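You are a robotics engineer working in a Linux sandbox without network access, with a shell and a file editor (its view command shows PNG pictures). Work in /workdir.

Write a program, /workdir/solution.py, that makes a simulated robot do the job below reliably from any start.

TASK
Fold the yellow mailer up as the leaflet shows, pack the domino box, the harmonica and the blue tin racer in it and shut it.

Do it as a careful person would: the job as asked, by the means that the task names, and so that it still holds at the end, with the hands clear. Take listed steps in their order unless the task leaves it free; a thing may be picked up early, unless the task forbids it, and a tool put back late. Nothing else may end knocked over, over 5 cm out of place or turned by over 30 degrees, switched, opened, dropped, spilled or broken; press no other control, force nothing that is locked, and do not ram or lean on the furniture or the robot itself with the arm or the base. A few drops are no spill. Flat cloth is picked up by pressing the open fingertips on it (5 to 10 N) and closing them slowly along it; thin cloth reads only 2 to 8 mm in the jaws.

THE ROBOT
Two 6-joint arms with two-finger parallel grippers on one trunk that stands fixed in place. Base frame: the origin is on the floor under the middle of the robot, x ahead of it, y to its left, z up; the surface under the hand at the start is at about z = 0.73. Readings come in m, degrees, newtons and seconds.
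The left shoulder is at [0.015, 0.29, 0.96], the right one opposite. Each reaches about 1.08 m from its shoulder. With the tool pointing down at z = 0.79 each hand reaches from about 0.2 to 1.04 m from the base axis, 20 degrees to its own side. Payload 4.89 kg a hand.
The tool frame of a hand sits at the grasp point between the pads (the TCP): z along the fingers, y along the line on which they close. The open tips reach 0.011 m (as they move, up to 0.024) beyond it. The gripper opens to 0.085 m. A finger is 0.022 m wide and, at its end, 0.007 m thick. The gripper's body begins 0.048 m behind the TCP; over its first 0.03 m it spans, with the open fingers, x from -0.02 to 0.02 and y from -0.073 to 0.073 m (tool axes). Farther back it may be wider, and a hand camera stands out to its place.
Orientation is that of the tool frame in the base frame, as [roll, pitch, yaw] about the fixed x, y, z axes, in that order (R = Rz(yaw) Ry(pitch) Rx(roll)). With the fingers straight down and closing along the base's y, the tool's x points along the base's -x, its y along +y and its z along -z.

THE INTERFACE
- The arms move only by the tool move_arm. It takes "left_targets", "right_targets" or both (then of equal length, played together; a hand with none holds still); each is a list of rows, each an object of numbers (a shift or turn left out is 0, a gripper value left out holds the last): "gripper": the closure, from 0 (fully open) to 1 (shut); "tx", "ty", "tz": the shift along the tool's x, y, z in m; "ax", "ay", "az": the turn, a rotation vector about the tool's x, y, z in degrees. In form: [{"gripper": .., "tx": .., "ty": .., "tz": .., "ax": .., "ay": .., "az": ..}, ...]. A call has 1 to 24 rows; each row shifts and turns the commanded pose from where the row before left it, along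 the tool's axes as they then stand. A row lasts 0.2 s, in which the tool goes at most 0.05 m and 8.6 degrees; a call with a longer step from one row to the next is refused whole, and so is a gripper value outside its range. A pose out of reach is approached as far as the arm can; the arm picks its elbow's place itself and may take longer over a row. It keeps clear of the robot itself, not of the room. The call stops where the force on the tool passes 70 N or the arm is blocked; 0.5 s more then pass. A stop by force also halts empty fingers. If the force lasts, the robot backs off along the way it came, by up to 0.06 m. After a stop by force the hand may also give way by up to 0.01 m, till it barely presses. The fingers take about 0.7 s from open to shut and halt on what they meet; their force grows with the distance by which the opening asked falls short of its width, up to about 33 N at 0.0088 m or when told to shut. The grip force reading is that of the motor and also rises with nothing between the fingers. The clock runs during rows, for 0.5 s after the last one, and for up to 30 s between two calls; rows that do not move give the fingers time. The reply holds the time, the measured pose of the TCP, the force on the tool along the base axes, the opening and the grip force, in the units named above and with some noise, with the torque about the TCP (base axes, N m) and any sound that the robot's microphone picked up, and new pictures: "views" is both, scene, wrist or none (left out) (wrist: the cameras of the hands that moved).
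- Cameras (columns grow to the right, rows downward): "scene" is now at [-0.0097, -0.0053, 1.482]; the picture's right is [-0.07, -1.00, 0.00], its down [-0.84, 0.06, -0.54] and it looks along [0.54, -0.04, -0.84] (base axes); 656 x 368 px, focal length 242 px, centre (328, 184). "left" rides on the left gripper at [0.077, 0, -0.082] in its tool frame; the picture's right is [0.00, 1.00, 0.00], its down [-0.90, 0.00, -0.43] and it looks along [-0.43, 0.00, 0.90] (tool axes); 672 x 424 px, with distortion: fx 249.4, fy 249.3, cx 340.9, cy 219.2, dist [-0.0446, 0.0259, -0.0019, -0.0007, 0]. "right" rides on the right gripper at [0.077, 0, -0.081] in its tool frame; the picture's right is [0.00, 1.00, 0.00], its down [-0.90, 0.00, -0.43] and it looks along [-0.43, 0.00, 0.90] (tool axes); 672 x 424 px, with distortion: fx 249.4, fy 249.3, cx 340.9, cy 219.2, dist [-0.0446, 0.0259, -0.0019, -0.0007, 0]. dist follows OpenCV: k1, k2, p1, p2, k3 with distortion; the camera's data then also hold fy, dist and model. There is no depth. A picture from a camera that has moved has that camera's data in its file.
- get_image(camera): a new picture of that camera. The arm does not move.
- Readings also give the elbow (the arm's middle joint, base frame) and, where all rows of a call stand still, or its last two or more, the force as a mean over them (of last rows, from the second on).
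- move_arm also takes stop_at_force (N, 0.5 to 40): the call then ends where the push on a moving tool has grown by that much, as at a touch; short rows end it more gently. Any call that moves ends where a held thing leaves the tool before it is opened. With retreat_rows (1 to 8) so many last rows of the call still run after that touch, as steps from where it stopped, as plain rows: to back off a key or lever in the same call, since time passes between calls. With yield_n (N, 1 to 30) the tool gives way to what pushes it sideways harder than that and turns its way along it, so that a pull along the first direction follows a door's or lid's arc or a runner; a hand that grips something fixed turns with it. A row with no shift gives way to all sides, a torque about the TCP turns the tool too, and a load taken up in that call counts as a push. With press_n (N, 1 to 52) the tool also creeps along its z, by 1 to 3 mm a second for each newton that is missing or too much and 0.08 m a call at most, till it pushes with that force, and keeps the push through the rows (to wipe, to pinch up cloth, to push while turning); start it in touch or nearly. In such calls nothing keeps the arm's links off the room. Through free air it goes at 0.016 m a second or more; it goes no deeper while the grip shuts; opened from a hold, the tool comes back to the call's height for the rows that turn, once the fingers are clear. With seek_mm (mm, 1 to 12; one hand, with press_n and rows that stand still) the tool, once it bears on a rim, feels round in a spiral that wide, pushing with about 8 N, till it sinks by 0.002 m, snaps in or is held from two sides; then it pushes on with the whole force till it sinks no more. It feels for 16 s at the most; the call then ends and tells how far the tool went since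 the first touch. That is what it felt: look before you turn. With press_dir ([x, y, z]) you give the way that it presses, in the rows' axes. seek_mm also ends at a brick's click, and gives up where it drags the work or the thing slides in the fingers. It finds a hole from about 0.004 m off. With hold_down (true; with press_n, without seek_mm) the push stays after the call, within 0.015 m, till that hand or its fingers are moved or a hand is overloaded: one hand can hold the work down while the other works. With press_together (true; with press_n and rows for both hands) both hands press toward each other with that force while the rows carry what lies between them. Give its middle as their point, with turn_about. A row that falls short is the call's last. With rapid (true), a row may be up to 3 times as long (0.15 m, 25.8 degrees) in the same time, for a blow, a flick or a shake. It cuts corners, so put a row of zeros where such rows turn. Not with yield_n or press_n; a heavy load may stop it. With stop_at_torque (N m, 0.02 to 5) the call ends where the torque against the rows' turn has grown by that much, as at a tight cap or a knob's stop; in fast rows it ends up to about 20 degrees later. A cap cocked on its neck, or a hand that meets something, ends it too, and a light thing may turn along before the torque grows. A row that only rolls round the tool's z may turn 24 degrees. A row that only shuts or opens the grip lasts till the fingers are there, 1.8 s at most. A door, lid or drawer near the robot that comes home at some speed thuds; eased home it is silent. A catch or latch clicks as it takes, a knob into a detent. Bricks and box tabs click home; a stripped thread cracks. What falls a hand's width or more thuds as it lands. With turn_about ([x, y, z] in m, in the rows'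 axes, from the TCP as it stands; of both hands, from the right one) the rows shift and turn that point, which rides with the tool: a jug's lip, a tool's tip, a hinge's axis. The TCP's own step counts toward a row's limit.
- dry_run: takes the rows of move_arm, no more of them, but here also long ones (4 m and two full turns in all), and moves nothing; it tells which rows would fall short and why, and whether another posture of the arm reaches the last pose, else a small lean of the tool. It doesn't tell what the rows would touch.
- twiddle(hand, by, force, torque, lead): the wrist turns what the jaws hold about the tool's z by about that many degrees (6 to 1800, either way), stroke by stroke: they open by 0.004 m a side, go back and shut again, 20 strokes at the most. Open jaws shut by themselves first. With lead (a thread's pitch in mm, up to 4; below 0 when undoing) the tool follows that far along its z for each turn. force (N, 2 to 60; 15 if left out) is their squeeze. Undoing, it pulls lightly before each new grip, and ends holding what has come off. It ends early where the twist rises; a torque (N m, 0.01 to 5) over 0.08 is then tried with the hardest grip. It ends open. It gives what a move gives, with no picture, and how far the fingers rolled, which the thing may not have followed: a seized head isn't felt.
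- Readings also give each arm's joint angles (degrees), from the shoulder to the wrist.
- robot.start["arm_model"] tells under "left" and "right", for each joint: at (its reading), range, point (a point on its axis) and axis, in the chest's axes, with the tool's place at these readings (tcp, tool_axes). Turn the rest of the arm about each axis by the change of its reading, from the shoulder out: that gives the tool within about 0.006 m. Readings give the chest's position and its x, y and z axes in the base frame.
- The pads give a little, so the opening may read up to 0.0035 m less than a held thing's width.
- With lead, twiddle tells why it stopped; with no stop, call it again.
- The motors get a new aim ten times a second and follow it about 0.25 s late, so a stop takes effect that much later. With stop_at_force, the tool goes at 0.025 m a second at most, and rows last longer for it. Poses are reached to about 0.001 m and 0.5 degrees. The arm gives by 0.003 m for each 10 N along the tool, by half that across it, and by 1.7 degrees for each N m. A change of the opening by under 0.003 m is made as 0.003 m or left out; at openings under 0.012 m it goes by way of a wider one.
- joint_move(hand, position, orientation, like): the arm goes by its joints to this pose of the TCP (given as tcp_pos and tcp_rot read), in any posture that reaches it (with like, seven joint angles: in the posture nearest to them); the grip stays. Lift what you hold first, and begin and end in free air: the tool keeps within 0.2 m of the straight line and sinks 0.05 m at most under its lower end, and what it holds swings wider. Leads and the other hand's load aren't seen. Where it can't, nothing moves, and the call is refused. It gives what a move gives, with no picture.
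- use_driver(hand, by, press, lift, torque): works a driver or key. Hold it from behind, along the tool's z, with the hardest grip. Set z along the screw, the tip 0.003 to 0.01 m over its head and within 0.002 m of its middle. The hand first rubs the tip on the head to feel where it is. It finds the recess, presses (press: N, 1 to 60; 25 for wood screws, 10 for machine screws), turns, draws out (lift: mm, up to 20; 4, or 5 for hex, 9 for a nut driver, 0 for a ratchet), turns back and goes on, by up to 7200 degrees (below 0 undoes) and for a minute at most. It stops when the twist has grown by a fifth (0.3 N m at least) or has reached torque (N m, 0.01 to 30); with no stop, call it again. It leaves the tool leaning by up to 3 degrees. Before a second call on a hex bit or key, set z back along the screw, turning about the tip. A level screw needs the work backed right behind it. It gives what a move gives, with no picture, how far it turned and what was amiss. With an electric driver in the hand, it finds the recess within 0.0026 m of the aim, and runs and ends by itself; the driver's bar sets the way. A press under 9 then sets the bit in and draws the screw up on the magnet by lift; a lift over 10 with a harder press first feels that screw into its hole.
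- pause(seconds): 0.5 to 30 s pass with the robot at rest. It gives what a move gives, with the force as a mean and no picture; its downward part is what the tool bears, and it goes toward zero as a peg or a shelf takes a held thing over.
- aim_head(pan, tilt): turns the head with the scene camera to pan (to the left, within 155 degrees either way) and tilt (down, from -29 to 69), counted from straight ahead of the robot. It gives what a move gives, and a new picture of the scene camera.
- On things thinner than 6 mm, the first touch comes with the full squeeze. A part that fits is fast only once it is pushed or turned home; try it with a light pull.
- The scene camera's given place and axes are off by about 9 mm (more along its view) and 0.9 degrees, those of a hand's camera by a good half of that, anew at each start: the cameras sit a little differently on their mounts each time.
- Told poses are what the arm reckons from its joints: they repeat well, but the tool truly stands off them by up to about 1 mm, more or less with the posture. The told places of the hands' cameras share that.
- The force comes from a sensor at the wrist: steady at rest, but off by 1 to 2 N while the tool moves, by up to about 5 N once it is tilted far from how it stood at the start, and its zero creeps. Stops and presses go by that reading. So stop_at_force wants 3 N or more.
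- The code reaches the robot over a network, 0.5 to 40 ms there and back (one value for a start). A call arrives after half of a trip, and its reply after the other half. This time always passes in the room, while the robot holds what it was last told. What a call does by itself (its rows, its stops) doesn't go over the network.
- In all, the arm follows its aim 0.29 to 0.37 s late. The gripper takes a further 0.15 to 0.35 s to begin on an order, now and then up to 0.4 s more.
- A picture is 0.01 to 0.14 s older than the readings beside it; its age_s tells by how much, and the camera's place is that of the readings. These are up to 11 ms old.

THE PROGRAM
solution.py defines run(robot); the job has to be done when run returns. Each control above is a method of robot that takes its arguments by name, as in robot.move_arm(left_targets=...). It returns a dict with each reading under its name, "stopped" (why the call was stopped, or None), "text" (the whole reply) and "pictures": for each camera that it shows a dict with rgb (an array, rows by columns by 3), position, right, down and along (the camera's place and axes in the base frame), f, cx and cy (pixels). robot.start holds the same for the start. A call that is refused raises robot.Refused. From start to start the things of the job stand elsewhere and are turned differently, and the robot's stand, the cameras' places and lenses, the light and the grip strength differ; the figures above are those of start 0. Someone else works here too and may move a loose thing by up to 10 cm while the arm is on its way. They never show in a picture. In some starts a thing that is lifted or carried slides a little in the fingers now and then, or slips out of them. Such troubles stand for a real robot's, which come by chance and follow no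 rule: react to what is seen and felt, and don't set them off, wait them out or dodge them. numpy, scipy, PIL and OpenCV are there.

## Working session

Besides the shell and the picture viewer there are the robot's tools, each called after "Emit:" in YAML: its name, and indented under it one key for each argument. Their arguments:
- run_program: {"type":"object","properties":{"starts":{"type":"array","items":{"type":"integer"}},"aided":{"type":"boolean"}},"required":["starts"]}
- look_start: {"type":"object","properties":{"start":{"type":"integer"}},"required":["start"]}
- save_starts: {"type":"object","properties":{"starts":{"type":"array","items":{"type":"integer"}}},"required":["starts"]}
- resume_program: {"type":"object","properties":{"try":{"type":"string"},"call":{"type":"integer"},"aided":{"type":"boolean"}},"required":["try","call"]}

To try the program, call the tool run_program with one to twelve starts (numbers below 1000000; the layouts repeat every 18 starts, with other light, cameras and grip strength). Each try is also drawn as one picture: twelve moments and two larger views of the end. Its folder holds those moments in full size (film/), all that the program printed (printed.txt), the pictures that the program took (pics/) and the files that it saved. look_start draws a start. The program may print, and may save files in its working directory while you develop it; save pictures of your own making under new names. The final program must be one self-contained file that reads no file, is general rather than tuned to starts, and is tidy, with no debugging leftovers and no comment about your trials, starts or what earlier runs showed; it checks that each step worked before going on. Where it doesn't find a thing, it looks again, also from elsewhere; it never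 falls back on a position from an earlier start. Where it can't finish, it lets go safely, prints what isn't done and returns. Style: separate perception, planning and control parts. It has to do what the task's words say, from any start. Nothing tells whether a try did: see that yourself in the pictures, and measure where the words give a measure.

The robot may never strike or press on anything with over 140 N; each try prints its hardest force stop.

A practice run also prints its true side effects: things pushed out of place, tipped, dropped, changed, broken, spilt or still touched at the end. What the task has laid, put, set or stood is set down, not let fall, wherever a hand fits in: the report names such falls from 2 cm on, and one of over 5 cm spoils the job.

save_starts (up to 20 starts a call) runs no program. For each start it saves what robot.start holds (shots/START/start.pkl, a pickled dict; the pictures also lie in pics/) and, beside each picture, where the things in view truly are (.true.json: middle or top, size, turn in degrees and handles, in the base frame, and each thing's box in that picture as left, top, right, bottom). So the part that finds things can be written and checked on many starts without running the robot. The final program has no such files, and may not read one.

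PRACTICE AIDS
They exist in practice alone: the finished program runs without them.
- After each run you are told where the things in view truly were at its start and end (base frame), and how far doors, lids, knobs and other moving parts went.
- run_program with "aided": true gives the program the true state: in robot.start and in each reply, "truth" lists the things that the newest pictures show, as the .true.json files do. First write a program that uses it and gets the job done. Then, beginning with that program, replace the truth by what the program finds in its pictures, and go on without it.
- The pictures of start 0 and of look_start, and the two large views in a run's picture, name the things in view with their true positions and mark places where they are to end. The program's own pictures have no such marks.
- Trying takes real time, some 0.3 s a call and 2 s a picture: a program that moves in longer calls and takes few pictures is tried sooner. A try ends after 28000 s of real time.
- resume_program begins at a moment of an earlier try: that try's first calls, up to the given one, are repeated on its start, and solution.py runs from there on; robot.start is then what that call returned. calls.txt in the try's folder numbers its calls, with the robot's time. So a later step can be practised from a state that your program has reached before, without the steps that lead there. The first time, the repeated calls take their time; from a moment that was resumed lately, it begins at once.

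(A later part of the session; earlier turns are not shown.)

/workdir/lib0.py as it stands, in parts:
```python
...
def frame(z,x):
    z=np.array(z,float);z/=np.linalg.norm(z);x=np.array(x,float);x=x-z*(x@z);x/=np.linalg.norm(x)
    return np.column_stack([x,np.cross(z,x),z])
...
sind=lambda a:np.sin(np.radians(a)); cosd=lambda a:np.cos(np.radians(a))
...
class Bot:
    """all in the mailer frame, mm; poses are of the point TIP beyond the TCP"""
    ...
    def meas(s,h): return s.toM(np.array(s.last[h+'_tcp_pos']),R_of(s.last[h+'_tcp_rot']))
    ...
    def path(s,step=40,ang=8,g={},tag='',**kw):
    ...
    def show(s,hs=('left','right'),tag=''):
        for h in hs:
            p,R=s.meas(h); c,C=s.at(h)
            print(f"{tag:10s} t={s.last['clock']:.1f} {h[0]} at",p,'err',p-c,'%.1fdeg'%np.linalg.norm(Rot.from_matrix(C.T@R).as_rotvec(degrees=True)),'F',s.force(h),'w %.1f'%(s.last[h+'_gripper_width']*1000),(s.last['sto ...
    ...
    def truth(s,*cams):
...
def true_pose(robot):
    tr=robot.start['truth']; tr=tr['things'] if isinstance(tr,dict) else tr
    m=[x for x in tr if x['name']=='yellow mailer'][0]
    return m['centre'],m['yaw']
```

Emit:
run_program:
  starts: [12]
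  aided: true

```text
start 12: the program ran to its end; ended at 74 s after 74 calls; force stops 0; side effects: toy box is still touched; picture: runs/005_start12/film.png
truly, at the start (base frame, m): yellow mailer middle [0.499, 0.193, 0.731], turned -91.0 degrees; domino box middle [0.557, -0.182, 0.748], turned 93.0 degrees; yellow mailer inside top [0.503, 0.193, 0.733], turned -91.0 degrees; harmonica middle [0.387, -0.182, 0.748], turned 94.0 degrees; blue tin racer middle [0.467, -0.182, 0.748], turned 84.0 degrees; yellow mailer left lid wing middle [0.688, 0.307, 0.731], turned to 0.0 degrees (shut 90.0, open 0.0); yellow mailer left back ear middle [0.594, 0.319, 0.731], turned to 0.0 degrees (shut 90.0, open 0.0); yellow mailer lid middle [0.685, 0.191, 0.731], turned to -0.0 degrees (shut 90.0, open 0.0); yellow mailer back wall middle [0.593, 0.192, 0.731], turned to -0.0 degrees (shut 90.0, open 0.0); yellow mailer tuck flap middle [0.774, 0.189, 0.731], turned to -0.0 degrees (shut 90.0, open 0.0); yellow mailer left outer wall middle [0.501, 0.329, 0.731], turned to 0.0 degrees (shut 90.0, open 0.0); yellow mailer left wall top middle [0.502, 0.365, 0.731], turned to 0.0 degrees (shut 90.0, open 0.0); mailer leaflet middle [0.956, 0.237, 0.863], turned -105.0 degrees; yellow mailer left inner wall middle [0.502, 0.401, 0.731], turned to 0.0 degrees (shut 90.0, open 0.0); posting board middle [0.487, -0.182, 0.734], turned 90.0 degrees; yellow mailer right lid wing middle [0.685, 0.074, 0.731], turned to 0.0 degrees (shut 90.0, open 0.0)
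truly, at the end (base frame, m): yellow mailer middle [0.504, 0.188, 0.731], turned -88.0 degrees; domino box middle [0.557, -0.182, 0.748], turned 93.0 degrees; yellow mailer inside top [0.508, 0.188, 0.733], turned -88.0 degrees; harmonica middle [0.387, -0.182, 0.748], turned 94.0 degrees; blue tin racer middle [0.467, -0.182, 0.748], turned 84.0 degrees; yellow mailer left back ear middle [0.592, 0.319, 0.732], turned to 0.1 degrees (shut 90.0, open 0.0); yellow mailer left outer wall middle [0.499, 0.324, 0.732], turned to 0.2 degrees (shut 90.0, open 0.0); yellow mailer front wall middle [0.41, 0.184, 0.732], turned to 0.3 degrees (shut 90.0, open 0.0); yellow mailer back wall middle [0.598, 0.192, 0.732], turned to 0.1 degrees (shut 90.0, open 0.0); yellow mailer left wall top middle [0.497, 0.36, 0.732], turned to -0.0 degrees (shut 90.0, open 0.0); yellow mailer right front ear middle [0.416, 0.057, 0.732], turned to -0.0 degrees (shut 90.0, open 0.0); yellow mailer left inner wall middle [0.496, 0.395, 0.732], turned to -0.0 degrees (shut 90.0, open 0.0); yellow mailer left front ear middle [0.406, 0.312, 0.732], turned to 0.0 degrees (shut 90.0, open 0.0); yellow mailer left lid wing middle [0.686, 0.311, 0.732], turned to 0.0 degrees (shut 90.0, open 0.0); yellow mailer lid middle [0.69, 0.195, 0.732], turned to -0.1 degrees (shut 90.0, open 0.0); yellow mailer right outer wall middle [0.509, 0.052, 0.732], turned to 0.3 degrees (shut 90.0, open 0.0)
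truly, parts that move: yellow mailer left lid wing turns from 90 (shut) to 0 (open) degrees: 0 at the start, 0 to 0 on the way, 0 at the end; yellow mailer left back ear turns from 90 (shut) to 0 (open) degrees: 0 at the start, 0 to 0.1 on the way, 0.1 at the end; yellow mailer lid turns from 90 (shut) to 0 (open) degrees: -0 at the start, -0.1 to -0 on the way, -0.1 at the end; yellow mailer back wall turns from 90 (shut) to 0 (open) degrees: -0 at the start, -0 to 0.1 on the way, 0.1 at the end; yellow mailer tuck flap turns from 90 (shut) to 0 (open) degrees: -0 at the start, -0 to -0 on the way, -0 at the end; yellow mailer left outer wall turns from 90 (shut) to 0 (open) degrees: 0 at the start, 0 to 0.2 on the way, 0.2 at the end; yellow mailer left wall top turns from 90 (shut) to 0 (open) degrees: 0 at the start, 0 to 0 on the way, -0 at the end; yellow mailer left inner wall turns from 90 (shut) to 0 (open) degrees: 0 at the start, 0 to 0 on the way, -0 at the end
deg F [-0.5 -7.1 -0.4] w 0.0   fw=1.2
up 5       t=53.4 r at [  40.4 -131.9    4.8] err [ 0.4 -2.5 -1. ] 0.5deg F [ 0.3 -7.2 -0.7] w 0.0   fw=3.2
up 8       t=54.2 r at [  40.3 -131.9    6.6] err [ 0.3 -2.8 -2.2] 0.3deg F [ 2.3 -7.1 -1.4] w 0.0   fw=4.9
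up 12      t=55.1 r at [  40.3 -131.    10.3] err [ 0.3 -2.6 -2.5] 0.3deg F [ 2.4 -8.  -2. ] w 0.0   fw=8.1
up 17      t=55.9 r at [  40.  -127.5   17. ] err [-0.  -0.3 -0.8] 0.5deg F [-0.3 -0.7  0.1] w 0.0   fw=-0.0
           t=56.8 r at [  39.4 -145.4   28.7] err [-0.6 -0.4 -1.3] 0.7deg F [-0.5 -0.8  0.1] w 0.0   fw=-0.0
===== back y
           t=60.0 r at [  39.4 -145.1    5.5] err [-0.6 -0.1 -0.5] 0.2deg F [ 0.  -0.3  1.1] w 0.0   fw=-0.0
           t=61.6 r at [  39.8 -145.7   -0.3] err [-0.2 -0.7  4.7] 0.1deg F [-0.3 -0.4  0.5] w 0.0 stopped in row 6 (right hand): the force on the tool changed  fw=-0.0
           t=62.5 r at [  39.3 -132.5   -0.4] err [-0.7  1.5  0.2] 0.1deg F [ 0.1 -0.6  1.2] w 0.0   fw=-0.0
in         t=63.3 r at [  39.2 -132.3   -0.4] err [-0.8  0.7  0.2] 0.1deg F [-0.1 -2.3  2.7] w 0.0   fw=-0.0
in         t=64.2 r at [  39.5 -131.1   -0.4] err [-0.5  0.9  0.2] 0.1deg F [-0.3 -2.3  3.3] w 0.0   fw=-0.0
in         t=65.0 r at [  39.5 -130.8   -0.4] err [-0.5  0.2  0.2] 0.1deg F [-0.2 -2.3  2.9] w 0.0   fw=-0.0
in         t=65.8 r at [  39.4 -129.4   -0.4] err [-0.6  0.6  0.2] 0.1deg F [-0.7 -2.2  3.6] w 0.0   fw=-0.0
in         t=66.7 r at [  39.4 -128.9   -0.4] err [-0.6  0.1  0.2] 0.1deg F [-0.7 -2.4  2.7] w 0.0   fw=-0.0
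in         t=67.5 r at [  39.5 -127.5   -0.3] err [-0.5  0.5  0.3] 0.1deg F [ 0.  -2.5  2.7] w 0.0   fw=-0.0
in         t=68.4 r at [  39.5 -127.1   -0.3] err [-0.5 -0.1  0.3] 0.1deg F [-0.3 -2.6  2.6] w 0.0   fw=-0.0
in         t=69.2 r at [  39.5 -126.6   -0.5] err [-0.5 -0.6  0.1] 0.2deg F [ 0.1 -4.8  2.9] w 0.0   fw=-0.0
up 1.5     t=70.0 r at [  39.6 -126.4    0. ] err [-0.4 -0.4 -0.9] 0.2deg F [-0.8 -4.3 -0.7] w 0.0   fw=0.4
up 3       t=70.9 r at [  39.6 -126.3    1.3] err [-0.4 -0.4 -1.1] 0.3deg F [-1.3 -4.7 -0.7] w 0.0   fw=1.6
up 5       t=71.7 r at [  39.9 -126.1    2.7] err [-0.1 -0.3 -1.7] 0.3deg F [-1.  -4.4 -0.7] w 0.0   fw=2.7
up 8       t=72.6 r at [  39.9 -126.     5.7] err [-0.1 -0.5 -1.7] 0.3deg F [-0.6 -4.  -1.5] w 0.0   fw=5.1
up 12      t=73.4 r at [  39.9 -124.2   10.6] err [-0.1  0.7 -0.8] 0.1deg F [ 0.  -0.9  0.2] w 0.0   fw=0.3
           t=74.3 r at [  39.7 -144.4   30.3] err [-0.3  0.6  0.3] 0.2deg F [ 0.  -0.6 -0.1] w 0.0   fw=0.3
```

```bash
cd /workdir; cat $(ls -d runs/* | tail -1)/printed.txt | cut -c1-150
```

```text
           t=4.3 l at [-69.6  34.9 119.8] err [ 0.4 -0.1 -0.2] 0.3deg F [0.3 0.  1. ] w 0.0   fw=0.0
           t=4.3 r at [ 199.8 -140.   149.2] err [-0.2  0.  -0.8] 0.4deg F [0. 0. 1.] w 0.0   fw=0.0
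           t=5.5 l at [-69.7  35.2  15.4] err [0.3 0.2 0.4] 0.3deg F [0.7 0.  0.9] w 0.0   fw=0.0
           t=6.7 l at [-69.9  35.    8.6] err [ 0.1 -0.  13.6] 0.2deg F [ 0.5 -0.4  2.4] w 0.0 stopped in row 1 (left hand): the force on the tool cha
           t=7.6 l at [-69.9  34.9   8.1] err [ 0.  -0.  -0.6] 0.3deg F [-4.8  0.1 13.6] w 0.0   fw=0.0
           t=9.9 r at [  60.2 -144.9   99.1] err [ 0.2  0.1 -0.9] 0.3deg F [0.6 0.1 0.4] w 0.0   fw=0.0
   TRUTH (array([0., 0., 1.]), -91.0, 0) {'lbe': 0.1, 'low': 0.0, 'bw': 0.0, 'lwt': -0.0, 'liw': -0.0, 'fw': 0.0, 'lfe': 0.0, 'rfe': -0.0, 'llw': 0.0,
===== vert x
           t=11.2 r at [  40.4 -144.3    5.2] err [ 0.4  0.7 -0.8] 0.3deg F [ 0.5 -0.1  1.1] w 0.0   fw=0.0
           t=12.7 r at [  40.7 -144.6   -0.3] err [0.7 0.4 4.7] 0.3deg F [-0.1 -0.5  1.1] w 0.0 stopped in row 5 (right hand): the force on the tool c
           t=13.5 r at [  39.6 -137.9   -0.4] err [-0.4 -0.4  0.2] 0.3deg F [ 0.6 -3.3  1.8] w 0.0   fw=-0.0
in         t=14.4 r at [  39.6 -137.8   -0.4] err [-0.4 -1.3  0.2] 0.3deg F [ 1.7 -5.7  3.1] w 0.0   fw=-0.0
in         t=15.2 r at [  39.9 -137.6   -0.4] err [-0.1 -2.1  0.2] 0.4deg F [-0.1 -8.3  3.3] w 0.0   fw=-0.0
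in         t=16.1 r at [  40.1 -137.5   -0.4] err [ 0.1 -3.   0.2] 0.3deg F [ 2.  -8.7  3.6] w 0.0   fw=-0.0
in         t=16.9 r at [  40.  -137.2   -0.4] err [ 0.  -3.7  0.2] 0.5deg F [  2.3 -10.8   4.5] w 0.0   fw=-0.0
in         t=17.7 r at [  40.2 -137.1   -0.4] err [ 0.2 -4.6  0.2] 0.6deg F [  3.4 -13.    4.8] w 0.0   fw=-0.0
up 1.5     t=18.7 r at [  41.5 -136.1   -0.2] err [ 1.5 -3.7 -1.1] 0.7deg F [  4.1 -12.1   1.1] w 0.0   fw=-0.0
up 3       t=19.5 r at [  41.9 -136.     0.6] err [ 1.9 -3.6 -1.8] 0.8deg F [ 4.  -9.4  0.4] w 0.0   fw=0.8
up 5       t=20.4 r at [  42.1 -135.8    2.3] err [ 2.1 -3.5 -2.1] 0.8deg F [ 4.2 -9.6 -0.3] w 0.0   fw=2.3
up 8       t=21.2 r at [  41.8 -135.3    5.4] err [ 1.8 -3.3 -2. ] 0.7deg F [ 3.8 -9.4 -0.9] w 0.0   fw=4.9
up 12      t=22.0 r at [  41.7 -134.7    9.5] err [ 1.7 -3.3 -1.9] 0.8deg F [ 4.3 -9.5 -1.2] w 0.0   fw=8.0
up 17      t=23.8 r at [  39.1 -130.8   15.7] err [-0.9 -0.6 -0.7] 0.2deg F [-0.2 -0.7  0.2] w 0.0   fw=-0.0
           t=24.6 r at [  40.1 -145.6   29.8] err [ 0.1 -0.6 -0.2] 0.2deg F [ 0.6 -0.6  0.2] w 0.0   fw=-0.0
===== lean away 3
           t=25.6 r at [  39.5 -146.1    5.9] err [-0.5 -1.1 -0.1] 0.2deg F [0.4 0.1 0.9] w 0.0   fw=-0.0
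           t=27.2 r at [  40.  -146.     0.1] err [ 0.  -1.   5.1] 0.2deg F [ 0.6 -0.4  1.2] w 0.0 stopped in row 5 (right hand): the force on the too
           t=28.0 r at [  39.9 -136.9    0.2] err [-0.1  0.6  0.4] 0.4deg F [ 0.2 -1.5  2.3] w 0.0   fw=-0.0
in         t=28.9 r at [  39.9 -136.9    0.3] err [-0.1 -0.4  0.5] 0.4deg F [ 0.5 -1.2  2. ] w 0.0   fw=-0.0
in         t=29.7 r at [  39.9 -135.6    0.1] err [-0.1 -0.1  0.3] 0.4deg F [ 0.5 -1.9  2.9] w 0.0   fw=-0.0
in         t=30.5 r at [  39.7 -134.7    0. ] err [-0.3 -0.2  0.2] 0.4deg F [ 1.  -2.8  2.8] w 0.0   fw=-0.0
in         t=31.4 r at [  39.7 -134.6    0. ] err [-0.3 -1.1  0.2] 0.5deg F [ 1.6 -5.7  3.3] w 0.0   fw=-0.0
in         t=32.2 r at [  39.7 -134.5    0.1] err [-0.3 -2.   0.3] 0.5deg F [ 1.8 -8.3  3.5] w 0.0   fw=-0.0
in         t=33.0 r at [  39.8 -134.4    0.1] err [-0.2 -2.9  0.3] 0.6deg F [  2.5 -10.7   4. ] w 0.0   fw=-0.0
in         t=33.9 r at [  39.8 -134.4    0.1] err [-0.2 -3.9  0.3] 0.6deg F [  3.1 -10.6   4.1] w 0.0   fw=-0.0
in         t=34.7 r at [  40.1 -134.2    0.2] err [ 0.1 -4.7  0.4] 0.8deg F [  3.3 -12.9   4.8] w 0.0   fw=-0.0
up 1.5     t=35.6 r at [  40.5 -133.8    0.2] err [ 0.5 -4.3 -1.1] 0.8deg F [  3.9 -11.7   2.9] w 0.0   fw=-0.0
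up 3       t=36.4 r at [  41.5 -132.9    0.9] err [ 1.5 -3.5 -1.9] 1.0deg F [  3.8 -10.3   0.3] w 0.0   fw=0.6
up 5       t=37.2 r at [  41.5 -132.6    2.7] err [ 1.5 -3.2 -2.1] 0.9deg F [ 3.  -8.  -0.1] w 0.0   fw=2.1
up 8       t=38.1 r at [  41.3 -132.5    5.2] err [ 1.3 -3.5 -2.6] 0.9deg F [ 3.4 -8.4 -1. ] w 0.0   fw=4.5
up 12      t=38.9 r at [  41.6 -131.8    9.5] err [ 1.6 -3.4 -2.3] 1.0deg F [  5.4 -10.5  -1. ] w 0.0   fw=8.1
up 17      t=39.8 r at [  39.9 -126.7   16.9] err [-0.1  0.5  0.1] 0.5deg F [ 0.3 -0.5 -0.1] w 0.0   fw=-0.0
           t=40.6 r at [  39.8 -144.5   29.7] err [-0.2  0.5 -0.3] 0.4deg F [0.1 0.  0.3] w 0.0   fw=-0.0
===== lean over 8
           t=41.9 r at [  39.8 -144.5    6.1] err [-0.2  0.5  0.1] 0.4deg F [ 0.1 -1.2  0.2] w 0.0   fw=-0.0
           t=43.3 r at [  40.  -144.5    1.1] err [0.  0.5 6.1] 0.4deg F [-0.3 -1.2  0.8] w 0.0 stopped in row 5 (right hand): the force on the tool c
           t=44.2 r at [  39.1 -137.5    0.9] err [-0.9 -0.   0.1] 0.6deg F [-0.3 -1.4  2. ] w 0.0   fw=-0.0
in         t=45.0 r at [  39.1 -137.1    0.9] err [-0.9 -0.6  0.1] 0.6deg F [-0.1 -2.5  3.1] w 0.0   fw=-0.0
in         t=45.8 r at [  38.9 -135.7    0.9] err [-1.1 -0.2  0.1] 0.6deg F [-0.3 -2.9  3.2] w 0.0   fw=-0.0
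in         t=46.7 r at [  39.8 -134.8    0.9] err [-0.2 -0.3  0.1] 0.6deg F [-0.2 -2.8  3.1] w 0.0   fw=-0.0
in         t=47.5 r at [  39.1 -133.4    0.8] err [-0.9  0.1 -0. ] 0.6deg F [-0.2 -3.2  2.8] w 0.0   fw=-0.0
in         t=48.4 r at [  39.1 -132.9    0.8] err [-0.9 -0.4 -0. ] 0.6deg F [-0.  -2.9  2.7] w 0.0   fw=-0.0
in         t=49.2 r at [  39.6 -132.6    0.9] err [-0.4 -1.1  0.1] 0.4deg F [ 0.4 -5.7  3.5] w 0.0   fw=-0.0
in         t=50.0 r at [  39.6 -132.5    0.9] err [-0.4 -2.   0.1] 0.5deg F [ 0.7 -9.2  4.4] w 0.0   fw=-0.0
in         t=50.9 r at [  39.6 -132.5    0.9] err [-0.4 -3.   0.1] 0.5deg F [ 0.5 -8.6  4.2] w 0.0   fw=-0.0
up 1.5     t=51.7 r at [  39.8 -132.3    1.1] err [-0.2 -2.8 -1.2] 0.5deg F [ 0.2 -7.6  0. ] w 0.0   fw=0.1
up 3       t=52.5 r at [  40.2 -132.3    2.3] err [ 0.2 -2.8 -1.5] 0.5deg F [-0.5 -7.1 -0.4] w 0.0   fw=1.2
up 5       t=53.4 r at [  40.4 -131.9    4.8] err [ 0.4 -2.5 -1. ] 0.5deg F [ 0.3 -7.2 -0.7] w 0.0   fw=3.2
up 8       t=54.2 r at [  40.3 -131.9    6.6] err [ 0.3 -2.8 -2.2] 0.3deg F [ 2.3 -7.1 -1.4] w 0.0   fw=4.9
up 12      t=55.1 r at [  40.3 -131.    10.3] err [ 0.3 -2.6 -2.5] 0.3deg F [ 2.4 -8.  -2. ] w 0.0   fw=8.1
up 17      t=55.9 r at [  40.  -127.5   17. ] err [-0.  -0.3 -0.8] 0.5deg F [-0.3 -0.7  0.1] w 0.0   fw=-0.0
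           t=56.8 r at [  39.4 -145.4   28.7] err [-0.6 -0.4 -1.3] 0.7deg F [-0.5 -0.8  0.1] w 0.0   fw=-0.0
===== back y
           t=60.0 r at [  39.4 -145.1    5.5] err [-0.6 -0.1 -0.5] 0.2deg F [ 0.  -0.3  1.1] w 0.0   fw=-0.0
           t=61.6 r at [  39.8 -145.7   -0.3] err [-0.2 -0.7  4.7] 0.1deg F [-0.3 -0.4  0.5] w 0.0 stopped in row 6 (right hand): the force on the too
           t=62.5 r at [  39.3 -132.5   -0.4] err [-0.7  1.5  0.2] 0.1deg F [ 0.1 -0.6  1.2] w 0.0   fw=-0.0
in         t=63.3 r at [  39.2 -132.3   -0.4] err [-0.8  0.7  0.2] 0.1deg F [-0.1 -2.3  2.7] w 0.0   fw=-0.0
in         t=64.2 r at [  39.5 -131.1   -0.4] err [-0.5  0.9  0.2] 0.1deg F [-0.3 -2.3  3.3] w 0.0   fw=-0.0
in         t=65.0 r at [  39.5 -130.8   -0.4] err [-0.5  0.2  0.2] 0.1deg F [-0.2 -2.3  2.9] w 0.0   fw=-0.0
in         t=65.8 r at [  39.4 -129.4   -0.4] err [-0.6  0.6  0.2] 0.1deg F [-0.7 -2.2  3.6] w 0.0   fw=-0.0
in         t=66.7 r at [  39.4 -128.9   -0.4] err [-0.6  0.1  0.2] 0.1deg F [-0.7 -2.4  2.7] w 0.0   fw=-0.0
in         t=67.5 r at [  39.5 -127.5   -0.3] err [-0.5  0.5  0.3] 0.1deg F [ 0.  -2.5  2.7] w 0.0   fw=-0.0
in         t=68.4 r at [  39.5 -127.1   -0.3] err [-0.5 -0.1  0.3] 0.1deg F [-0.3 -2.6  2.6] w 0.0   fw=-0.0
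in         t=69.2 r at [  39.5 -126.6   -0.5] err [-0.5 -0.6  0.1] 0.2deg F [ 0.1 -4.8  2.9] w 0.0   fw=-0.0
up 1.5     t=70.0 r at [  39.6 -126.4    0. ] err [-0.4 -0.4 -0.9] 0.2deg F [-0.8 -4.3 -0.7] w 0.0   fw=0.4
up 3       t=70.9 r at [  39.6 -126.3    1.3] err [-0.4 -0.4 -1.1] 0.3deg F [-1.3 -4.7 -0.7] w 0.0   fw=1.6
up 5       t=71.7 r at [  39.9 -126.1    2.7] err [-0.1 -0.3 -1.7] 0.3deg F [-1.  -4.4 -0.7] w 0.0   fw=2.7
up 8       t=72.6 r at [  39.9 -126.     5.7] err [-0.1 -0.5 -1.7] 0.3deg F [-0.6 -4.  -1.5] w 0.0   fw=5.1
up 12      t=73.4 r at [  39.9 -124.2   10.6] err [-0.1  0.7 -0.8] 0.1deg F [ 0.  -0.9  0.2] w 0.0   fw=0.3
           t=74.3 r at [  39.7 -144.4   30.3] err [-0.3  0.6  0.3] 0.2deg F [ 0.  -0.6 -0.1] w 0.0   fw=0.3
```

```bash
cd /workdir; cat lib0.py > solution.py; cat >> solution.py <<'E'
def run(robot):
    b=Bot(robot,*true_pose(robot)); b.watch=['fw']
    RL=frame([sind(20),-sind(30),-cosd(30)],[-.5,1,0])
    RR=frame([0,0,-1],-V)
    b.path(left=((30,35,120),RL,1),right=((200,-140,150),RR,1))
    b.path(left=((30,35,15),RL))
    b.path(left=((30,35,-5),RL),stop_at_force=4)
    b.path(left=b.at('left'),press_n=35,hold_down=True)
    b.path(right=[((30,-145,100),RR),((30,-145,6),RR)],views='scene')
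    b.path(right=((30,-145,-5),RR),stop_at_force=3,step=2); 
    p,_=b.at('right'); z0=p[2]
    p=np.array([30,-126.5-11+5.5,z0-.3]);b.path(right=(p,RR),step=4)
    L=65-5.5
    def arc(a): return (np.array([30,-61.5-L*cosd(a)-11,z0+L*sind(a)]),RR)
    b.path(right=[arc(a) for a in (7,14,22,30)],tag='30',views='scene')
    b.path(right=[arc(a) for a in (40,50)],tag='50')
    p,_=b.meas('right')
    b.path(right=[(p+[0,-5,6],RR),(p+[0,-50,6],RR)],views='both')
    robot.pause(seconds=10); b.truth()
    b.path(right=[((30,-160,15),RR)])
    # push with the leading tip edge at radius 50
    def at(a,r=50): return (np.array([30,-61.5-r*cosd(a)-1.25*sind(a)-11,1.25+r*sind(a)]),RR)
    def face(a): # the wall's top edge on the finger's face
        return (np.array([30,-61.5-65*cosd(a)-1.25*sind(a)-11,30]),RR)
    for a in (60,75,90):
        b.path(right=face(a),tag=f'to {a}',step=8)
        b.path(right=face(a-30),tag='back',step=8)
    for a in (100,110,120):
        b.path(right=at(a),tag=f'to {a}',step=8)
        b.path(right=at(a-35),tag='back',step=8)
    for k in range(3):
        b.last=robot.pause(seconds=20); b.show(['right'])
    b.truth('scene','right')
E
```

```text
(no output)
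```

Emit:
run_program:
  starts: [12]
  aided: true

```text
start 12: the program ran to its end; ended at 109 s after 30 calls; force stops 1, the hardest at 70 N; side effects: toy box is still touched; picture: runs/006_start12/film.png
truly, at the start (base frame, m): yellow mailer middle [0.499, 0.193, 0.731], turned -91.0 degrees; domino box middle [0.557, -0.182, 0.748], turned 93.0 degrees; yellow mailer inside top [0.503, 0.193, 0.733], turned -91.0 degrees; harmonica middle [0.387, -0.182, 0.748], turned 94.0 degrees; blue tin racer middle [0.467, -0.182, 0.748], turned 84.0 degrees; yellow mailer left lid wing middle [0.688, 0.307, 0.731], turned to 0.0 degrees (shut 90.0, open 0.0); yellow mailer left back ear middle [0.594, 0.319, 0.731], turned to 0.0 degrees (shut 90.0, open 0.0); yellow mailer lid middle [0.685, 0.191, 0.731], turned to -0.0 degrees (shut 90.0, open 0.0); yellow mailer back wall middle [0.593, 0.192, 0.731], turned to -0.0 degrees (shut 90.0, open 0.0); yellow mailer tuck flap middle [0.774, 0.189, 0.731], turned to -0.0 degrees (shut 90.0, open 0.0); yellow mailer left outer wall middle [0.501, 0.329, 0.731], turned to 0.0 degrees (shut 90.0, open 0.0); yellow mailer left wall top middle [0.502, 0.365, 0.731], turned to 0.0 degrees (shut 90.0, open 0.0); mailer leaflet middle [0.956, 0.237, 0.863], turned -105.0 degrees; yellow mailer left inner wall middle [0.502, 0.401, 0.731], turned to 0.0 degrees (shut 90.0, open 0.0); posting board middle [0.487, -0.182, 0.734], turned 90.0 degrees; yellow mailer right lid wing middle [0.685, 0.074, 0.731], turned to 0.0 degrees (shut 90.0, open 0.0)
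truly, at the end (base frame, m): yellow mailer middle [0.509, 0.191, 0.731], turned -91.0 degrees; domino box middle [0.557, -0.182, 0.748], turned 93.0 degrees; yellow mailer inside top [0.513, 0.191, 0.733], turned -91.0 degrees; harmonica middle [0.387, -0.182, 0.748], turned 94.0 degrees; blue tin racer middle [0.467, -0.182, 0.748], turned 84.0 degrees; yellow mailer front wall middle [0.417, 0.193, 0.743], turned to 21.2 degrees (shut 90.0, open 0.0); yellow mailer back wall middle [0.603, 0.189, 0.732], turned to 0.1 degrees (shut 90.0, open 0.0); yellow mailer right front ear middle [0.416, 0.065, 0.743], turned to -0.0 degrees (shut 90.0, open 0.0); yellow mailer right back ear middle [0.599, 0.062, 0.732], turned to 0.3 degrees (shut 90.0, open 0.0); yellow mailer right outer wall middle [0.506, 0.055, 0.732], turned to 0.5 degrees (shut 90.0, open 0.0); yellow mailer lid middle [0.695, 0.187, 0.732], turned to -0.1 degrees (shut 90.0, open 0.0); yellow mailer right wall top middle [0.505, 0.019, 0.732], turned to -0.1 degrees (shut 90.0, open 0.0); yellow mailer left back ear middle [0.604, 0.316, 0.732], turned to 0.4 degrees (shut 90.0, open 0.0); yellow mailer left outer wall middle [0.512, 0.327, 0.732], turned to 0.5 degrees (shut 90.0, open 0.0); yellow mailer left front ear middle [0.421, 0.32, 0.743], turned to -0.0 degrees (shut 90.0, open 0.0); yellow mailer right lid wing middle [0.694, 0.071, 0.732], turned to -0.0 degrees (shut 90.0, open 0.0)
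truly, parts that move: yellow mailer left lid wing turns from 90 (shut) to 0 (open) degrees: 0 at the start, 0 to 0 on the way, 0 at the end; yellow mailer left back ear turns from 90 (shut) to 0 (open) degrees: 0 at the start, 0 to 0.4 on the way, 0.4 at the end; yellow mailer lid turns from 90 (shut) to 0 (open) degrees: -0 at the start, -0.2 to -0 on the way, -0.1 at the end; yellow mailer back wall turns from 90 (shut) to 0 (open) degrees: -0 at the start, -0 to 0.1 on the way, 0.1 at the end; yellow mailer tuck flap turns from 90 (shut) to 0 (open) degrees: -0 at the start, -0 to -0 on the way, -0 at the end; yellow mailer left outer wall turns from 90 (shut) to 0 (open) degrees: 0 at the start, 0 to 0.6 on the way, 0.5 at the end; yellow mailer left wall top turns from 90 (shut) to 0 (open) degrees: 0 at the start, 0 to 0 on the way, 0 at the end; yellow mailer left inner wall turns from 90 (shut) to 0 (open) degrees: 0 at the start, 0 to 0 on the way, 0 at the end
eg F [  1.9 -18.3   5.5] w 0.0   fw=-0.0
30         t=14.8 r at [  30.6 -131.3   29.5] err [ 0.6 -7.3  0.1] 1.1deg F [  1.6 -21.    5.5] w 0.0   fw=27.3
50         t=15.9 r at [  30.4 -115.8   49.3] err [ 0.4 -5.1  4. ] 0.6deg F [  2.1 -16.3  12.1] w 0.0   fw=49.7
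           t=17.1 r at [  31.1 -165.3   54.9] err [ 0.7  0.5 -0.4] 0.2deg F [-0.1 -0.6  0.4] w 0.0   fw=20.1
   TRUTH (array([ 1., -1.,  1.]), -91.0, 0) {'bw': 0.0, 'fw': 20.1, 'rbe': 0.0, 'row': 0.0, 'rfe': 0.0, 'l': -0.0, 'rwt': -0.0, 'lbe': 0.0, 'low': 0.0, 'rlw': 0.0, 'lfe': 0.0}
           t=28.7 r at [  30.2 -160.    14.9] err [ 0.2  0.  -0.1] 0.1deg F [ 0.5 -0.3  0.7] w 0.0   fw=20.1
to 60      t=30.6 r at [  30.2 -128.4   27.4] err [  0.2 -22.3  -2.6] 1.1deg F [ 0.1 -0.6  0. ] w 0.0 stopped in row 7 (left hand): the force on the tool passed i  fw=21.3
back       t=31.4 r at [  30.4 -130.1   29.5] err [ 0.4 -0.7 -0.5] 0.3deg F [0.2 0.  0.2] w 0.0   fw=21.3
to 75      t=33.1 r at [ 30.2 -91.4  29.9] err [ 0.2 -0.8 -0.1] 0.3deg F [ 0.  -0.7  1.3] w 0.0   fw=21.3
back       t=34.5 r at [  30.5 -119.8   30. ] err [ 0.5 -0.5  0. ] 0.2deg F [-0.1  0.2  0.6] w 0.0   fw=21.3
to 90      t=36.4 r at [ 30.1 -74.1  29.2] err [ 0.1 -0.4 -0.8] 0.4deg F [-0.1 -1.   0.4] w 0.0   fw=21.3
back       t=38.0 r at [  30.  -107.3   29.3] err [-0.  -1.2 -0.7] 0.3deg F [-0.   0.2  0.1] w 0.0   fw=21.3
to 100     t=39.8 r at [ 30.3 -65.9  49.8] err [ 0.3 -0.8 -0.7] 0.3deg F [-0.2 -0.7  0.2] w 0.0   fw=21.3
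back       t=41.3 r at [ 30.1 -95.5  46.1] err [ 0.1 -0.7 -0.5] 0.3deg F [ 0.2 -0.3  0.7] w 0.0   fw=21.3
to 110     t=42.9 r at [ 30.2 -57.5  47. ] err [ 0.2 -0.9 -1.2] 0.3deg F [ 0.1 -0.8  0.3] w 0.0   fw=21.3
back       t=44.4 r at [ 29.6 -87.5  49.3] err [-0.4 -0.9 -0.2] 0.2deg F [0.2 0.1 0.7] w 0.0   fw=21.3
to 120     t=46.0 r at [ 30.5 -49.9  43.7] err [ 0.5 -1.3 -0.9] 0.4deg F [-0.3 -1.1  0.8] w 0.0   fw=21.3
back       t=47.4 r at [ 29.9 -79.1  50.3] err [-0.1 -1.  -0.8] 0.2deg F [ 0.1 -0.5  0.4] w 0.0   fw=21.3
           t=68.0 r at [ 30.1 -79.3  50.3] err [ 0.1 -1.2 -0.8] 0.3deg F [ 0.1 -0.7  0.2] w 0.0   fw=21.3
           t=88.5 r at [ 30.  -79.3  50.3] err [-0.  -1.2 -0.8] 0.3deg F [ 0.2 -0.5  0.1] w 0.0   fw=21.3
           t=109.0 r at [ 30.  -79.3  50.3] err [-0.  -1.2 -0.8] 0.3deg F [ 0.1 -0.3 -0.3] w 0.0   fw=21.2
   TRUTH (array([ 1.8, 10. ,  1. ]), -91.0, 0) {'fw': 21.2, 'bw': 0.1, 'rfe': -0.0, 'rbe': 0.3, 'row': 0.5, 'l': -0.1, 'rwt': -0.1, 'lbe': 0.4, 'low': 0.5, 'lfe': 0.0, 'rlw': -0.0}
```

```bash
cd /workdir; cat $(ls -d runs/* | tail -1)/printed.txt | cut -c1-150 | head -14
```

```text
           t=4.7 l at [ 29.8  34.6 119.9] err [-0.2 -0.4 -0.1] 0.2deg F [0.2 0.  0.8] w 0.0   fw=0.0
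           t=4.7 r at [ 200.2 -140.5  149.5] err [ 0.2 -0.5 -0.5] 0.2deg F [ 0.6 -0.1  0.5] w 0.0   fw=0.0
           t=5.9 l at [29.9 35.2 14.6] err [-0.1  0.2 -0.4] 0.3deg F [-0.   0.2  0.7] w 0.0   fw=0.0
           t=7.1 l at [29.6 35.1  9.4] err [-0.4  0.1 14.4] 0.3deg F [ 0.3 -0.3  1.4] w 0.0 stopped in row 1 (left hand): the force on the tool change
           t=7.9 l at [30.5 34.7  8.8] err [ 0.8 -0.4 -0.6] 0.3deg F [-4.5  2.4 12.8] w 0.0   fw=0.0
           t=10.2 r at [  30.1 -146.3    5.8] err [ 0.1 -1.3 -0.2] 0.1deg F [0.2 0.1 0.8] w 0.0   fw=0.0
           t=11.9 r at [  29.7 -146.2   -0.3] err [-0.3 -1.2  4.7] 0.1deg F [0.3 0.  0.9] w 0.0 stopped in row 6 (right hand): the force on the tool c
           t=13.4 r at [  30.6 -138.5   -0.3] err [ 0.6 -6.5  0.3] 0.9deg F [  1.9 -18.3   5.5] w 0.0   fw=-0.0
30         t=14.8 r at [  30.6 -131.3   29.5] err [ 0.6 -7.3  0.1] 1.1deg F [  1.6 -21.    5.5] w 0.0   fw=27.3
50         t=15.9 r at [  30.4 -115.8   49.3] err [ 0.4 -5.1  4. ] 0.6deg F [  2.1 -16.3  12.1] w 0.0   fw=49.7
           t=17.1 r at [  31.1 -165.3   54.9] err [ 0.7  0.5 -0.4] 0.2deg F [-0.1 -0.6  0.4] w 0.0   fw=20.1
   TRUTH (array([ 1., -1.,  1.]), -91.0, 0) {'bw': 0.0, 'fw': 20.1, 'rbe': 0.0, 'row': 0.0, 'rfe': 0.0, 'l': -0.0, 'rwt': -0.0, 'lbe': 0.0, 'low': 0.0
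           t=28.7 r at [  30.2 -160.    14.9] err [ 0.2  0.  -0.1] 0.1deg F [ 0.5 -0.3  0.7] w 0.0   fw=20.1
to 60      t=30.6 r at [  30.2 -128.4   27.4] err [  0.2 -22.3  -2.6] 1.1deg F [ 0.1 -0.6  0. ] w 0.0 stopped in row 7 (left hand): the force on the t
```

```bash
cd /workdir; cat lib0.py > solution.py; cat >> solution.py <<'E'
def run(robot):
    b=Bot(robot,*true_pose(robot)); b.watch=['fw']
    RL=frame([sind(20),-sind(30),-cosd(30)],[-.5,1,0])
    RR=frame([0,0,-1],-V)
    b.path(left=((30,40,120),RL,1),right=((200,-140,150),RR,1))
    b.path(left=((30,40,15),RL))
    b.path(left=((30,40,-5),RL),stop_at_force=4)
    b.path(left=b.at('left'),press_n=35,hold_down=True)
    b.path(right=[((30,-145,100),RR),((30,-145,6),RR)],views='scene')
    b.path(right=((30,-145,-5),RR),stop_at_force=3,step=2); 
    p,_=b.at('right'); z0=p[2]
    p=np.array([30,-126.5-11+5.,z0-.3]);b.path(right=(p,RR),step=4)
    L=65-5.
    def arc(a): return (np.array([30,-61.5-L*cosd(a)-11,z0+L*sind(a)]),RR)
    b.path(right=[arc(a) for a in (7,14,22,30,40,50,60,70,80)],tag='80',views='scene')
    p,_=b.meas('right')
    b.path(right=[(p+[0,-2,5],RR),(p+[0,-60,5],RR)])
    b.path(right=[((30,-160,30),RR)])
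    def at(a,r=55): return (np.array([30,-61.5-r*cosd(a)-1.25*sind(a)-11,1.25+r*sind(a)]),RR)
    def face(a): return (np.array([30,-61.5-65*cosd(a)-1.25*sind(a)-11,30]),RR)
    for a in (60,70,80,90):
        b.path(right=face(a),tag=f'to {a}',step=8)
    b.path(right=face(45),tag='back',step=8)
    for a in (90,95,100,105):
        b.path(right=at(a),tag=f'to {a}',step=8)
    for a in (95,85,75,60):
        b.path(right=at(a),tag=f'back {a}',step=8)
    for a in (120,130,140):
        b.path(right=[at(x) for x in range(a-30,a+1,10)],tag=f'to {a}',step=8)
        b.path(right=[at(x) for x in range(a-10,a-51,-10)],tag='back',step=8)
    for k in range(2):
        b.last=robot.pause(seconds=20); b.show(['right'])
    b.truth('scene','right')
E
cat > last.sh <<'E'
#!/bin/bash
cat $(ls -d /workdir/runs/* | sort -V | tail -1)/printed.txt | cut -c1-${2:-170} | head -${1:-200}
E
chmod +x last.sh
```

```text
(no output)
```

Emit:
run_program:
  starts: [12]
  aided: true

```text
start 12: the program ran to its end; ended at 91 s after 33 calls; force stops 0; side effects: toy box is still touched; toy box front is still touched; picture: runs/007_start12/film.png
truly, at the start (base frame, m): yellow mailer middle [0.499, 0.193, 0.731], turned -91.0 degrees; domino box middle [0.557, -0.182, 0.748], turned 93.0 degrees; yellow mailer inside top [0.503, 0.193, 0.733], turned -91.0 degrees; harmonica middle [0.387, -0.182, 0.748], turned 94.0 degrees; blue tin racer middle [0.467, -0.182, 0.748], turned 84.0 degrees; yellow mailer left lid wing middle [0.688, 0.307, 0.731], turned to 0.0 degrees (shut 90.0, open 0.0); yellow mailer left back ear middle [0.594, 0.319, 0.731], turned to 0.0 degrees (shut 90.0, open 0.0); yellow mailer lid middle [0.685, 0.191, 0.731], turned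 to -0.0 degrees (shut 90.0, open 0.0); yellow mailer back wall middle [0.593, 0.192, 0.731], turned to -0.0 degrees (shut 90.0, open 0.0); yellow mailer tuck flap middle [0.774, 0.189, 0.731], turned to -0.0 degrees (shut 90.0, open 0.0); yellow mailer left outer wall middle [0.501, 0.329, 0.731], turned to 0.0 degrees (shut 90.0, open 0.0); yellow mailer left wall top middle [0.502, 0.365, 0.731], turned to 0.0 degrees (shut 90.0, open 0.0); mailer leaflet middle [0.956, 0.237, 0.863], turned -105.0 degrees; yellow mailer left inner wall middle [0.502, 0.401, 0.731], turned to 0.0 degrees (shut 90.0, open 0.0); posting board middle [0.487, -0.182, 0.734], turned 90.0 degrees; yellow mailer right lid wing middle [0.685, 0.074, 0.731], turned to 0.0 degrees (shut 90.0, open 0.0)
truly, at the end (base frame, m): yellow mailer middle [0.498, 0.191, 0.731], turned -91.0 degrees; domino box middle [0.557, -0.182, 0.748], turned 93.0 degrees; yellow mailer inside top [0.502, 0.191, 0.733], turned -91.0 degrees; harmonica middle [0.387, -0.182, 0.748], turned 94.0 degrees; blue tin racer middle [0.467, -0.182, 0.748], turned 84.0 degrees; yellow mailer front wall middle [0.437, 0.192, 0.764], turned to 91.5 degrees (shut 90.0, open 0.0); yellow mailer back wall middle [0.592, 0.189, 0.731], turned to 0.1 degrees (shut 90.0, open 0.0); yellow mailer right front ear middle [0.434, 0.064, 0.763], turned to -1.0 degrees (shut 90.0, open 0.0); yellow mailer right back ear middle [0.588, 0.062, 0.732], turned to 0.0 degrees (shut 90.0, open 0.0); yellow mailer right outer wall middle [0.495, 0.055, 0.732], turned to 0.0 degrees (shut 90.0, open 0.0); yellow mailer lid middle [0.684, 0.188, 0.732], turned to -0.0 degrees (shut 90.0, open 0.0); yellow mailer left back ear middle [0.592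, 0.317, 0.732], turned to 0.0 degrees (shut 90.0, open 0.0); yellow mailer right wall top middle [0.495, 0.019, 0.732], turned to -0.0 degrees (shut 90.0, open 0.0); yellow mailer left front ear middle [0.439, 0.319, 0.763], turned to -1.0 degrees (shut 90.0, open 0.0); yellow mailer right lid wing middle [0.683, 0.072, 0.732], turned to -0.0 degrees (shut 90.0, open 0.0); yellow mailer left outer wall middle [0.5, 0.327, 0.732], turned to 0.0 degrees (shut 90.0, open 0.0)
truly, parts that move: yellow mailer left lid wing turns from 90 (shut) to 0 (open) degrees: 0 at the start, 0 to 0 on the way, 0 at the end; yellow mailer left back ear turns from 90 (shut) to 0 (open) degrees: 0 at the start, 0 to 0 on the way, 0 at the end; yellow mailer lid turns from 90 (shut) to 0 (open) degrees: -0 at the start, -0 to -0 on the way, -0 at the end; yellow mailer back wall turns from 90 (shut) to 0 (open) degrees: -0 at the start, -0 to 0.1 on the way, 0.1 at the end; yellow mailer tuck flap turns from 90 (shut) to 0 (open) degrees: -0 at the start, -0 to -0 on the way, -0 at the end; yellow mailer left outer wall turns from 90 (shut) to 0 (open) degrees: 0 at the start, 0 to 0 on the way, 0 at the end; yellow mailer left wall top turns from 90 (shut) to 0 (open) degrees: 0 at the start, 0 to 0 on the way, 0 at the end; yellow mailer left inner wall turns from 90 (shut) to 0 (open) degrees: 0 at the start, 0 to 0 on the way, 0 at the end
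 [  30.1 -159.8   29.7] err [ 0.1  0.2 -0.3] 0.1deg F [ 0.3 -0.6  0.7] w 0.0   fw=38.8
to 60      t=19.9 r at [  30.8 -107.1   30.1] err [ 0.8 -1.   0.1] 0.1deg F [-0.3 -3.8  2.7] w 0.0   fw=60.0
to 70      t=21.0 r at [ 30.6 -96.9  30.2] err [ 0.6 -1.   0.2] 0.1deg F [ 0.5 -3.7  2.3] w 0.0   fw=70.1
to 80      t=22.0 r at [ 30.8 -86.2  30.2] err [ 0.8 -1.2  0.2] 0.1deg F [ 0.4 -3.9  0.8] w 0.0   fw=80.0
to 90      t=23.0 r at [ 30.6 -75.   30.3] err [ 0.6 -1.2  0.3] 0.1deg F [-0.1 -5.   2.5] w 0.0   fw=90.1
back       t=24.9 r at [  30.6 -119.    30.2] err [0.6 0.4 0.2] 0.2deg F [0.3 0.1 0.5] w 0.0   fw=46.9
to 90      t=26.9 r at [ 30.8 -75.2  55.6] err [ 0.8 -1.4 -0.6] 0.2deg F [ 0.7 -3.5 -1.2] w 0.0   fw=90.0
to 95      t=27.8 r at [ 30.9 -69.6  55.9] err [ 0.9 -0.6 -0.1] 0.2deg F [-0.6 -3.9 -0.4] w 0.0   fw=95.6
to 100     t=28.6 r at [ 31.  -65.1  55.4] err [ 1.  -0.9 -0. ] 0.3deg F [ 0.5 -3.8  0.6] w 0.0   fw=100.4
to 105     t=29.4 r at [ 30.9 -59.7  54.2] err [ 0.9 -0.2 -0.2] 0.3deg F [ 1.1 -3.9  2.2] w 0.0   fw=106.0
back 95    t=30.5 r at [ 31.1 -69.   56. ] err [ 1.1 -0.1 -0. ] 0.2deg F [ 0.9 -2.1 -0.5] w 0.0   fw=96.4
back 85    t=31.5 r at [ 31.  -78.9  55.7] err [ 1.  -0.3 -0.3] 0.1deg F [ 0.3 -1.8  0.4] w 0.0   fw=86.6
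back 75    t=32.5 r at [ 30.2 -88.2  54.8] err [ 0.2 -0.2  0.4] 0.2deg F [ 0.4 -0.9  0.3] w 0.0   fw=78.5
back 60    t=33.6 r at [  30.8 -101.7   48.8] err [ 0.8 -0.6 -0.1] 0.1deg F [ 0.2 -0.4  0.6] w 0.0   fw=65.8
to 120     t=36.2 r at [ 30.1 -47.4  49.3] err [ 0.1 -1.3  0.4] 0.2deg F [-0.2 -4.2  1.7] w 0.0   fw=120.1
back       t=38.9 r at [ 30.7 -92.5  52.9] err [ 0.7  0.  -0. ] 0.1deg F [ 0.4 -0.8  1. ] w 0.0   fw=74.6
to 130     t=41.5 r at [ 30.7 -38.7  43.6] err [ 0.7 -0.5  0.2] 0.2deg F [-1.4 -4.5  1.1] w 0.0   fw=130.9
back       t=44.2 r at [ 30.9 -83.8  55.1] err [ 0.9 -0.5 -0.3] 0.2deg F [ 0.4 -0.7  0.5] w 0.0   fw=82.6
to 140     t=46.8 r at [ 29.8 -33.1  38.5] err [-0.2 -1.9  1.9] 0.3deg F [-1.3 -8.   4.9] w 0.0   fw=138.8
back       t=49.4 r at [ 30.7 -74.6  55.9] err [ 0.7 -0.8 -0.4] 0.1deg F [ 0.7 -0.8  0.6] w 0.0   fw=91.0
           t=70.0 r at [ 30.8 -74.5  55.9] err [ 0.8 -0.8 -0.3] 0.2deg F [ 0.9 -1.5  0.7] w 0.0   fw=91.4
           t=90.5 r at [ 30.8 -74.5  55.9] err [ 0.8 -0.8 -0.3] 0.2deg F [ 0.9 -1.5  0.4] w 0.0   fw=91.5
   TRUTH (array([ 2., -1.,  1.]), -91.0, 0) {'fw': 91.5, 'bw': 0.1, 'rfe': -1.0, 'rbe': 0.0, 'row': 0.0, 'l': -0.0, 'lbe': 0.0, 'rwt': -0.0, 'lfe': -1.0, 'rlw': -0.0, 'low': 0.0}
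```

```bash
cd /workdir; ./last.sh 16 | tail -9
```

```text
           t=13.4 r at [  30.7 -138.3   -0.2] err [ 0.7 -5.8  0.4] 0.7deg F [  1.1 -15.4   4.7] w 0.0   fw=-0.0
80         t=15.8 r at [ 30.6 -84.5  59. ] err [ 0.6 -1.5  0.2] 0.2deg F [ 0.2 -3.9  1.8] w 0.0   fw=81.3
           t=17.1 r at [  31.9 -144.3   63.7] err [ 1.3  0.1 -0.3] 0.2deg F [ 0.1 -0.3  0.7] w 0.0   fw=38.8
           t=17.9 r at [  30.1 -159.8   29.7] err [ 0.1  0.2 -0.3] 0.1deg F [ 0.3 -0.6  0.7] w 0.0   fw=38.8
to 60      t=19.9 r at [  30.8 -107.1   30.1] err [ 0.8 -1.   0.1] 0.1deg F [-0.3 -3.8  2.7] w 0.0   fw=60.0
to 70      t=21.0 r at [ 30.6 -96.9  30.2] err [ 0.6 -1.   0.2] 0.1deg F [ 0.5 -3.7  2.3] w 0.0   fw=70.1
to 80      t=22.0 r at [ 30.8 -86.2  30.2] err [ 0.8 -1.2  0.2] 0.1deg F [ 0.4 -3.9  0.8] w 0.0   fw=80.0
to 90      t=23.0 r at [ 30.6 -75.   30.3] err [ 0.6 -1.2  0.3] 0.1deg F [-0.1 -5.   2.5] w 0.0   fw=90.1
back       t=24.9 r at [  30.6 -119.    30.2] err [0.6 0.4 0.2] 0.2deg F [0.3 0.1 0.5] w 0.0   fw=46.9
```

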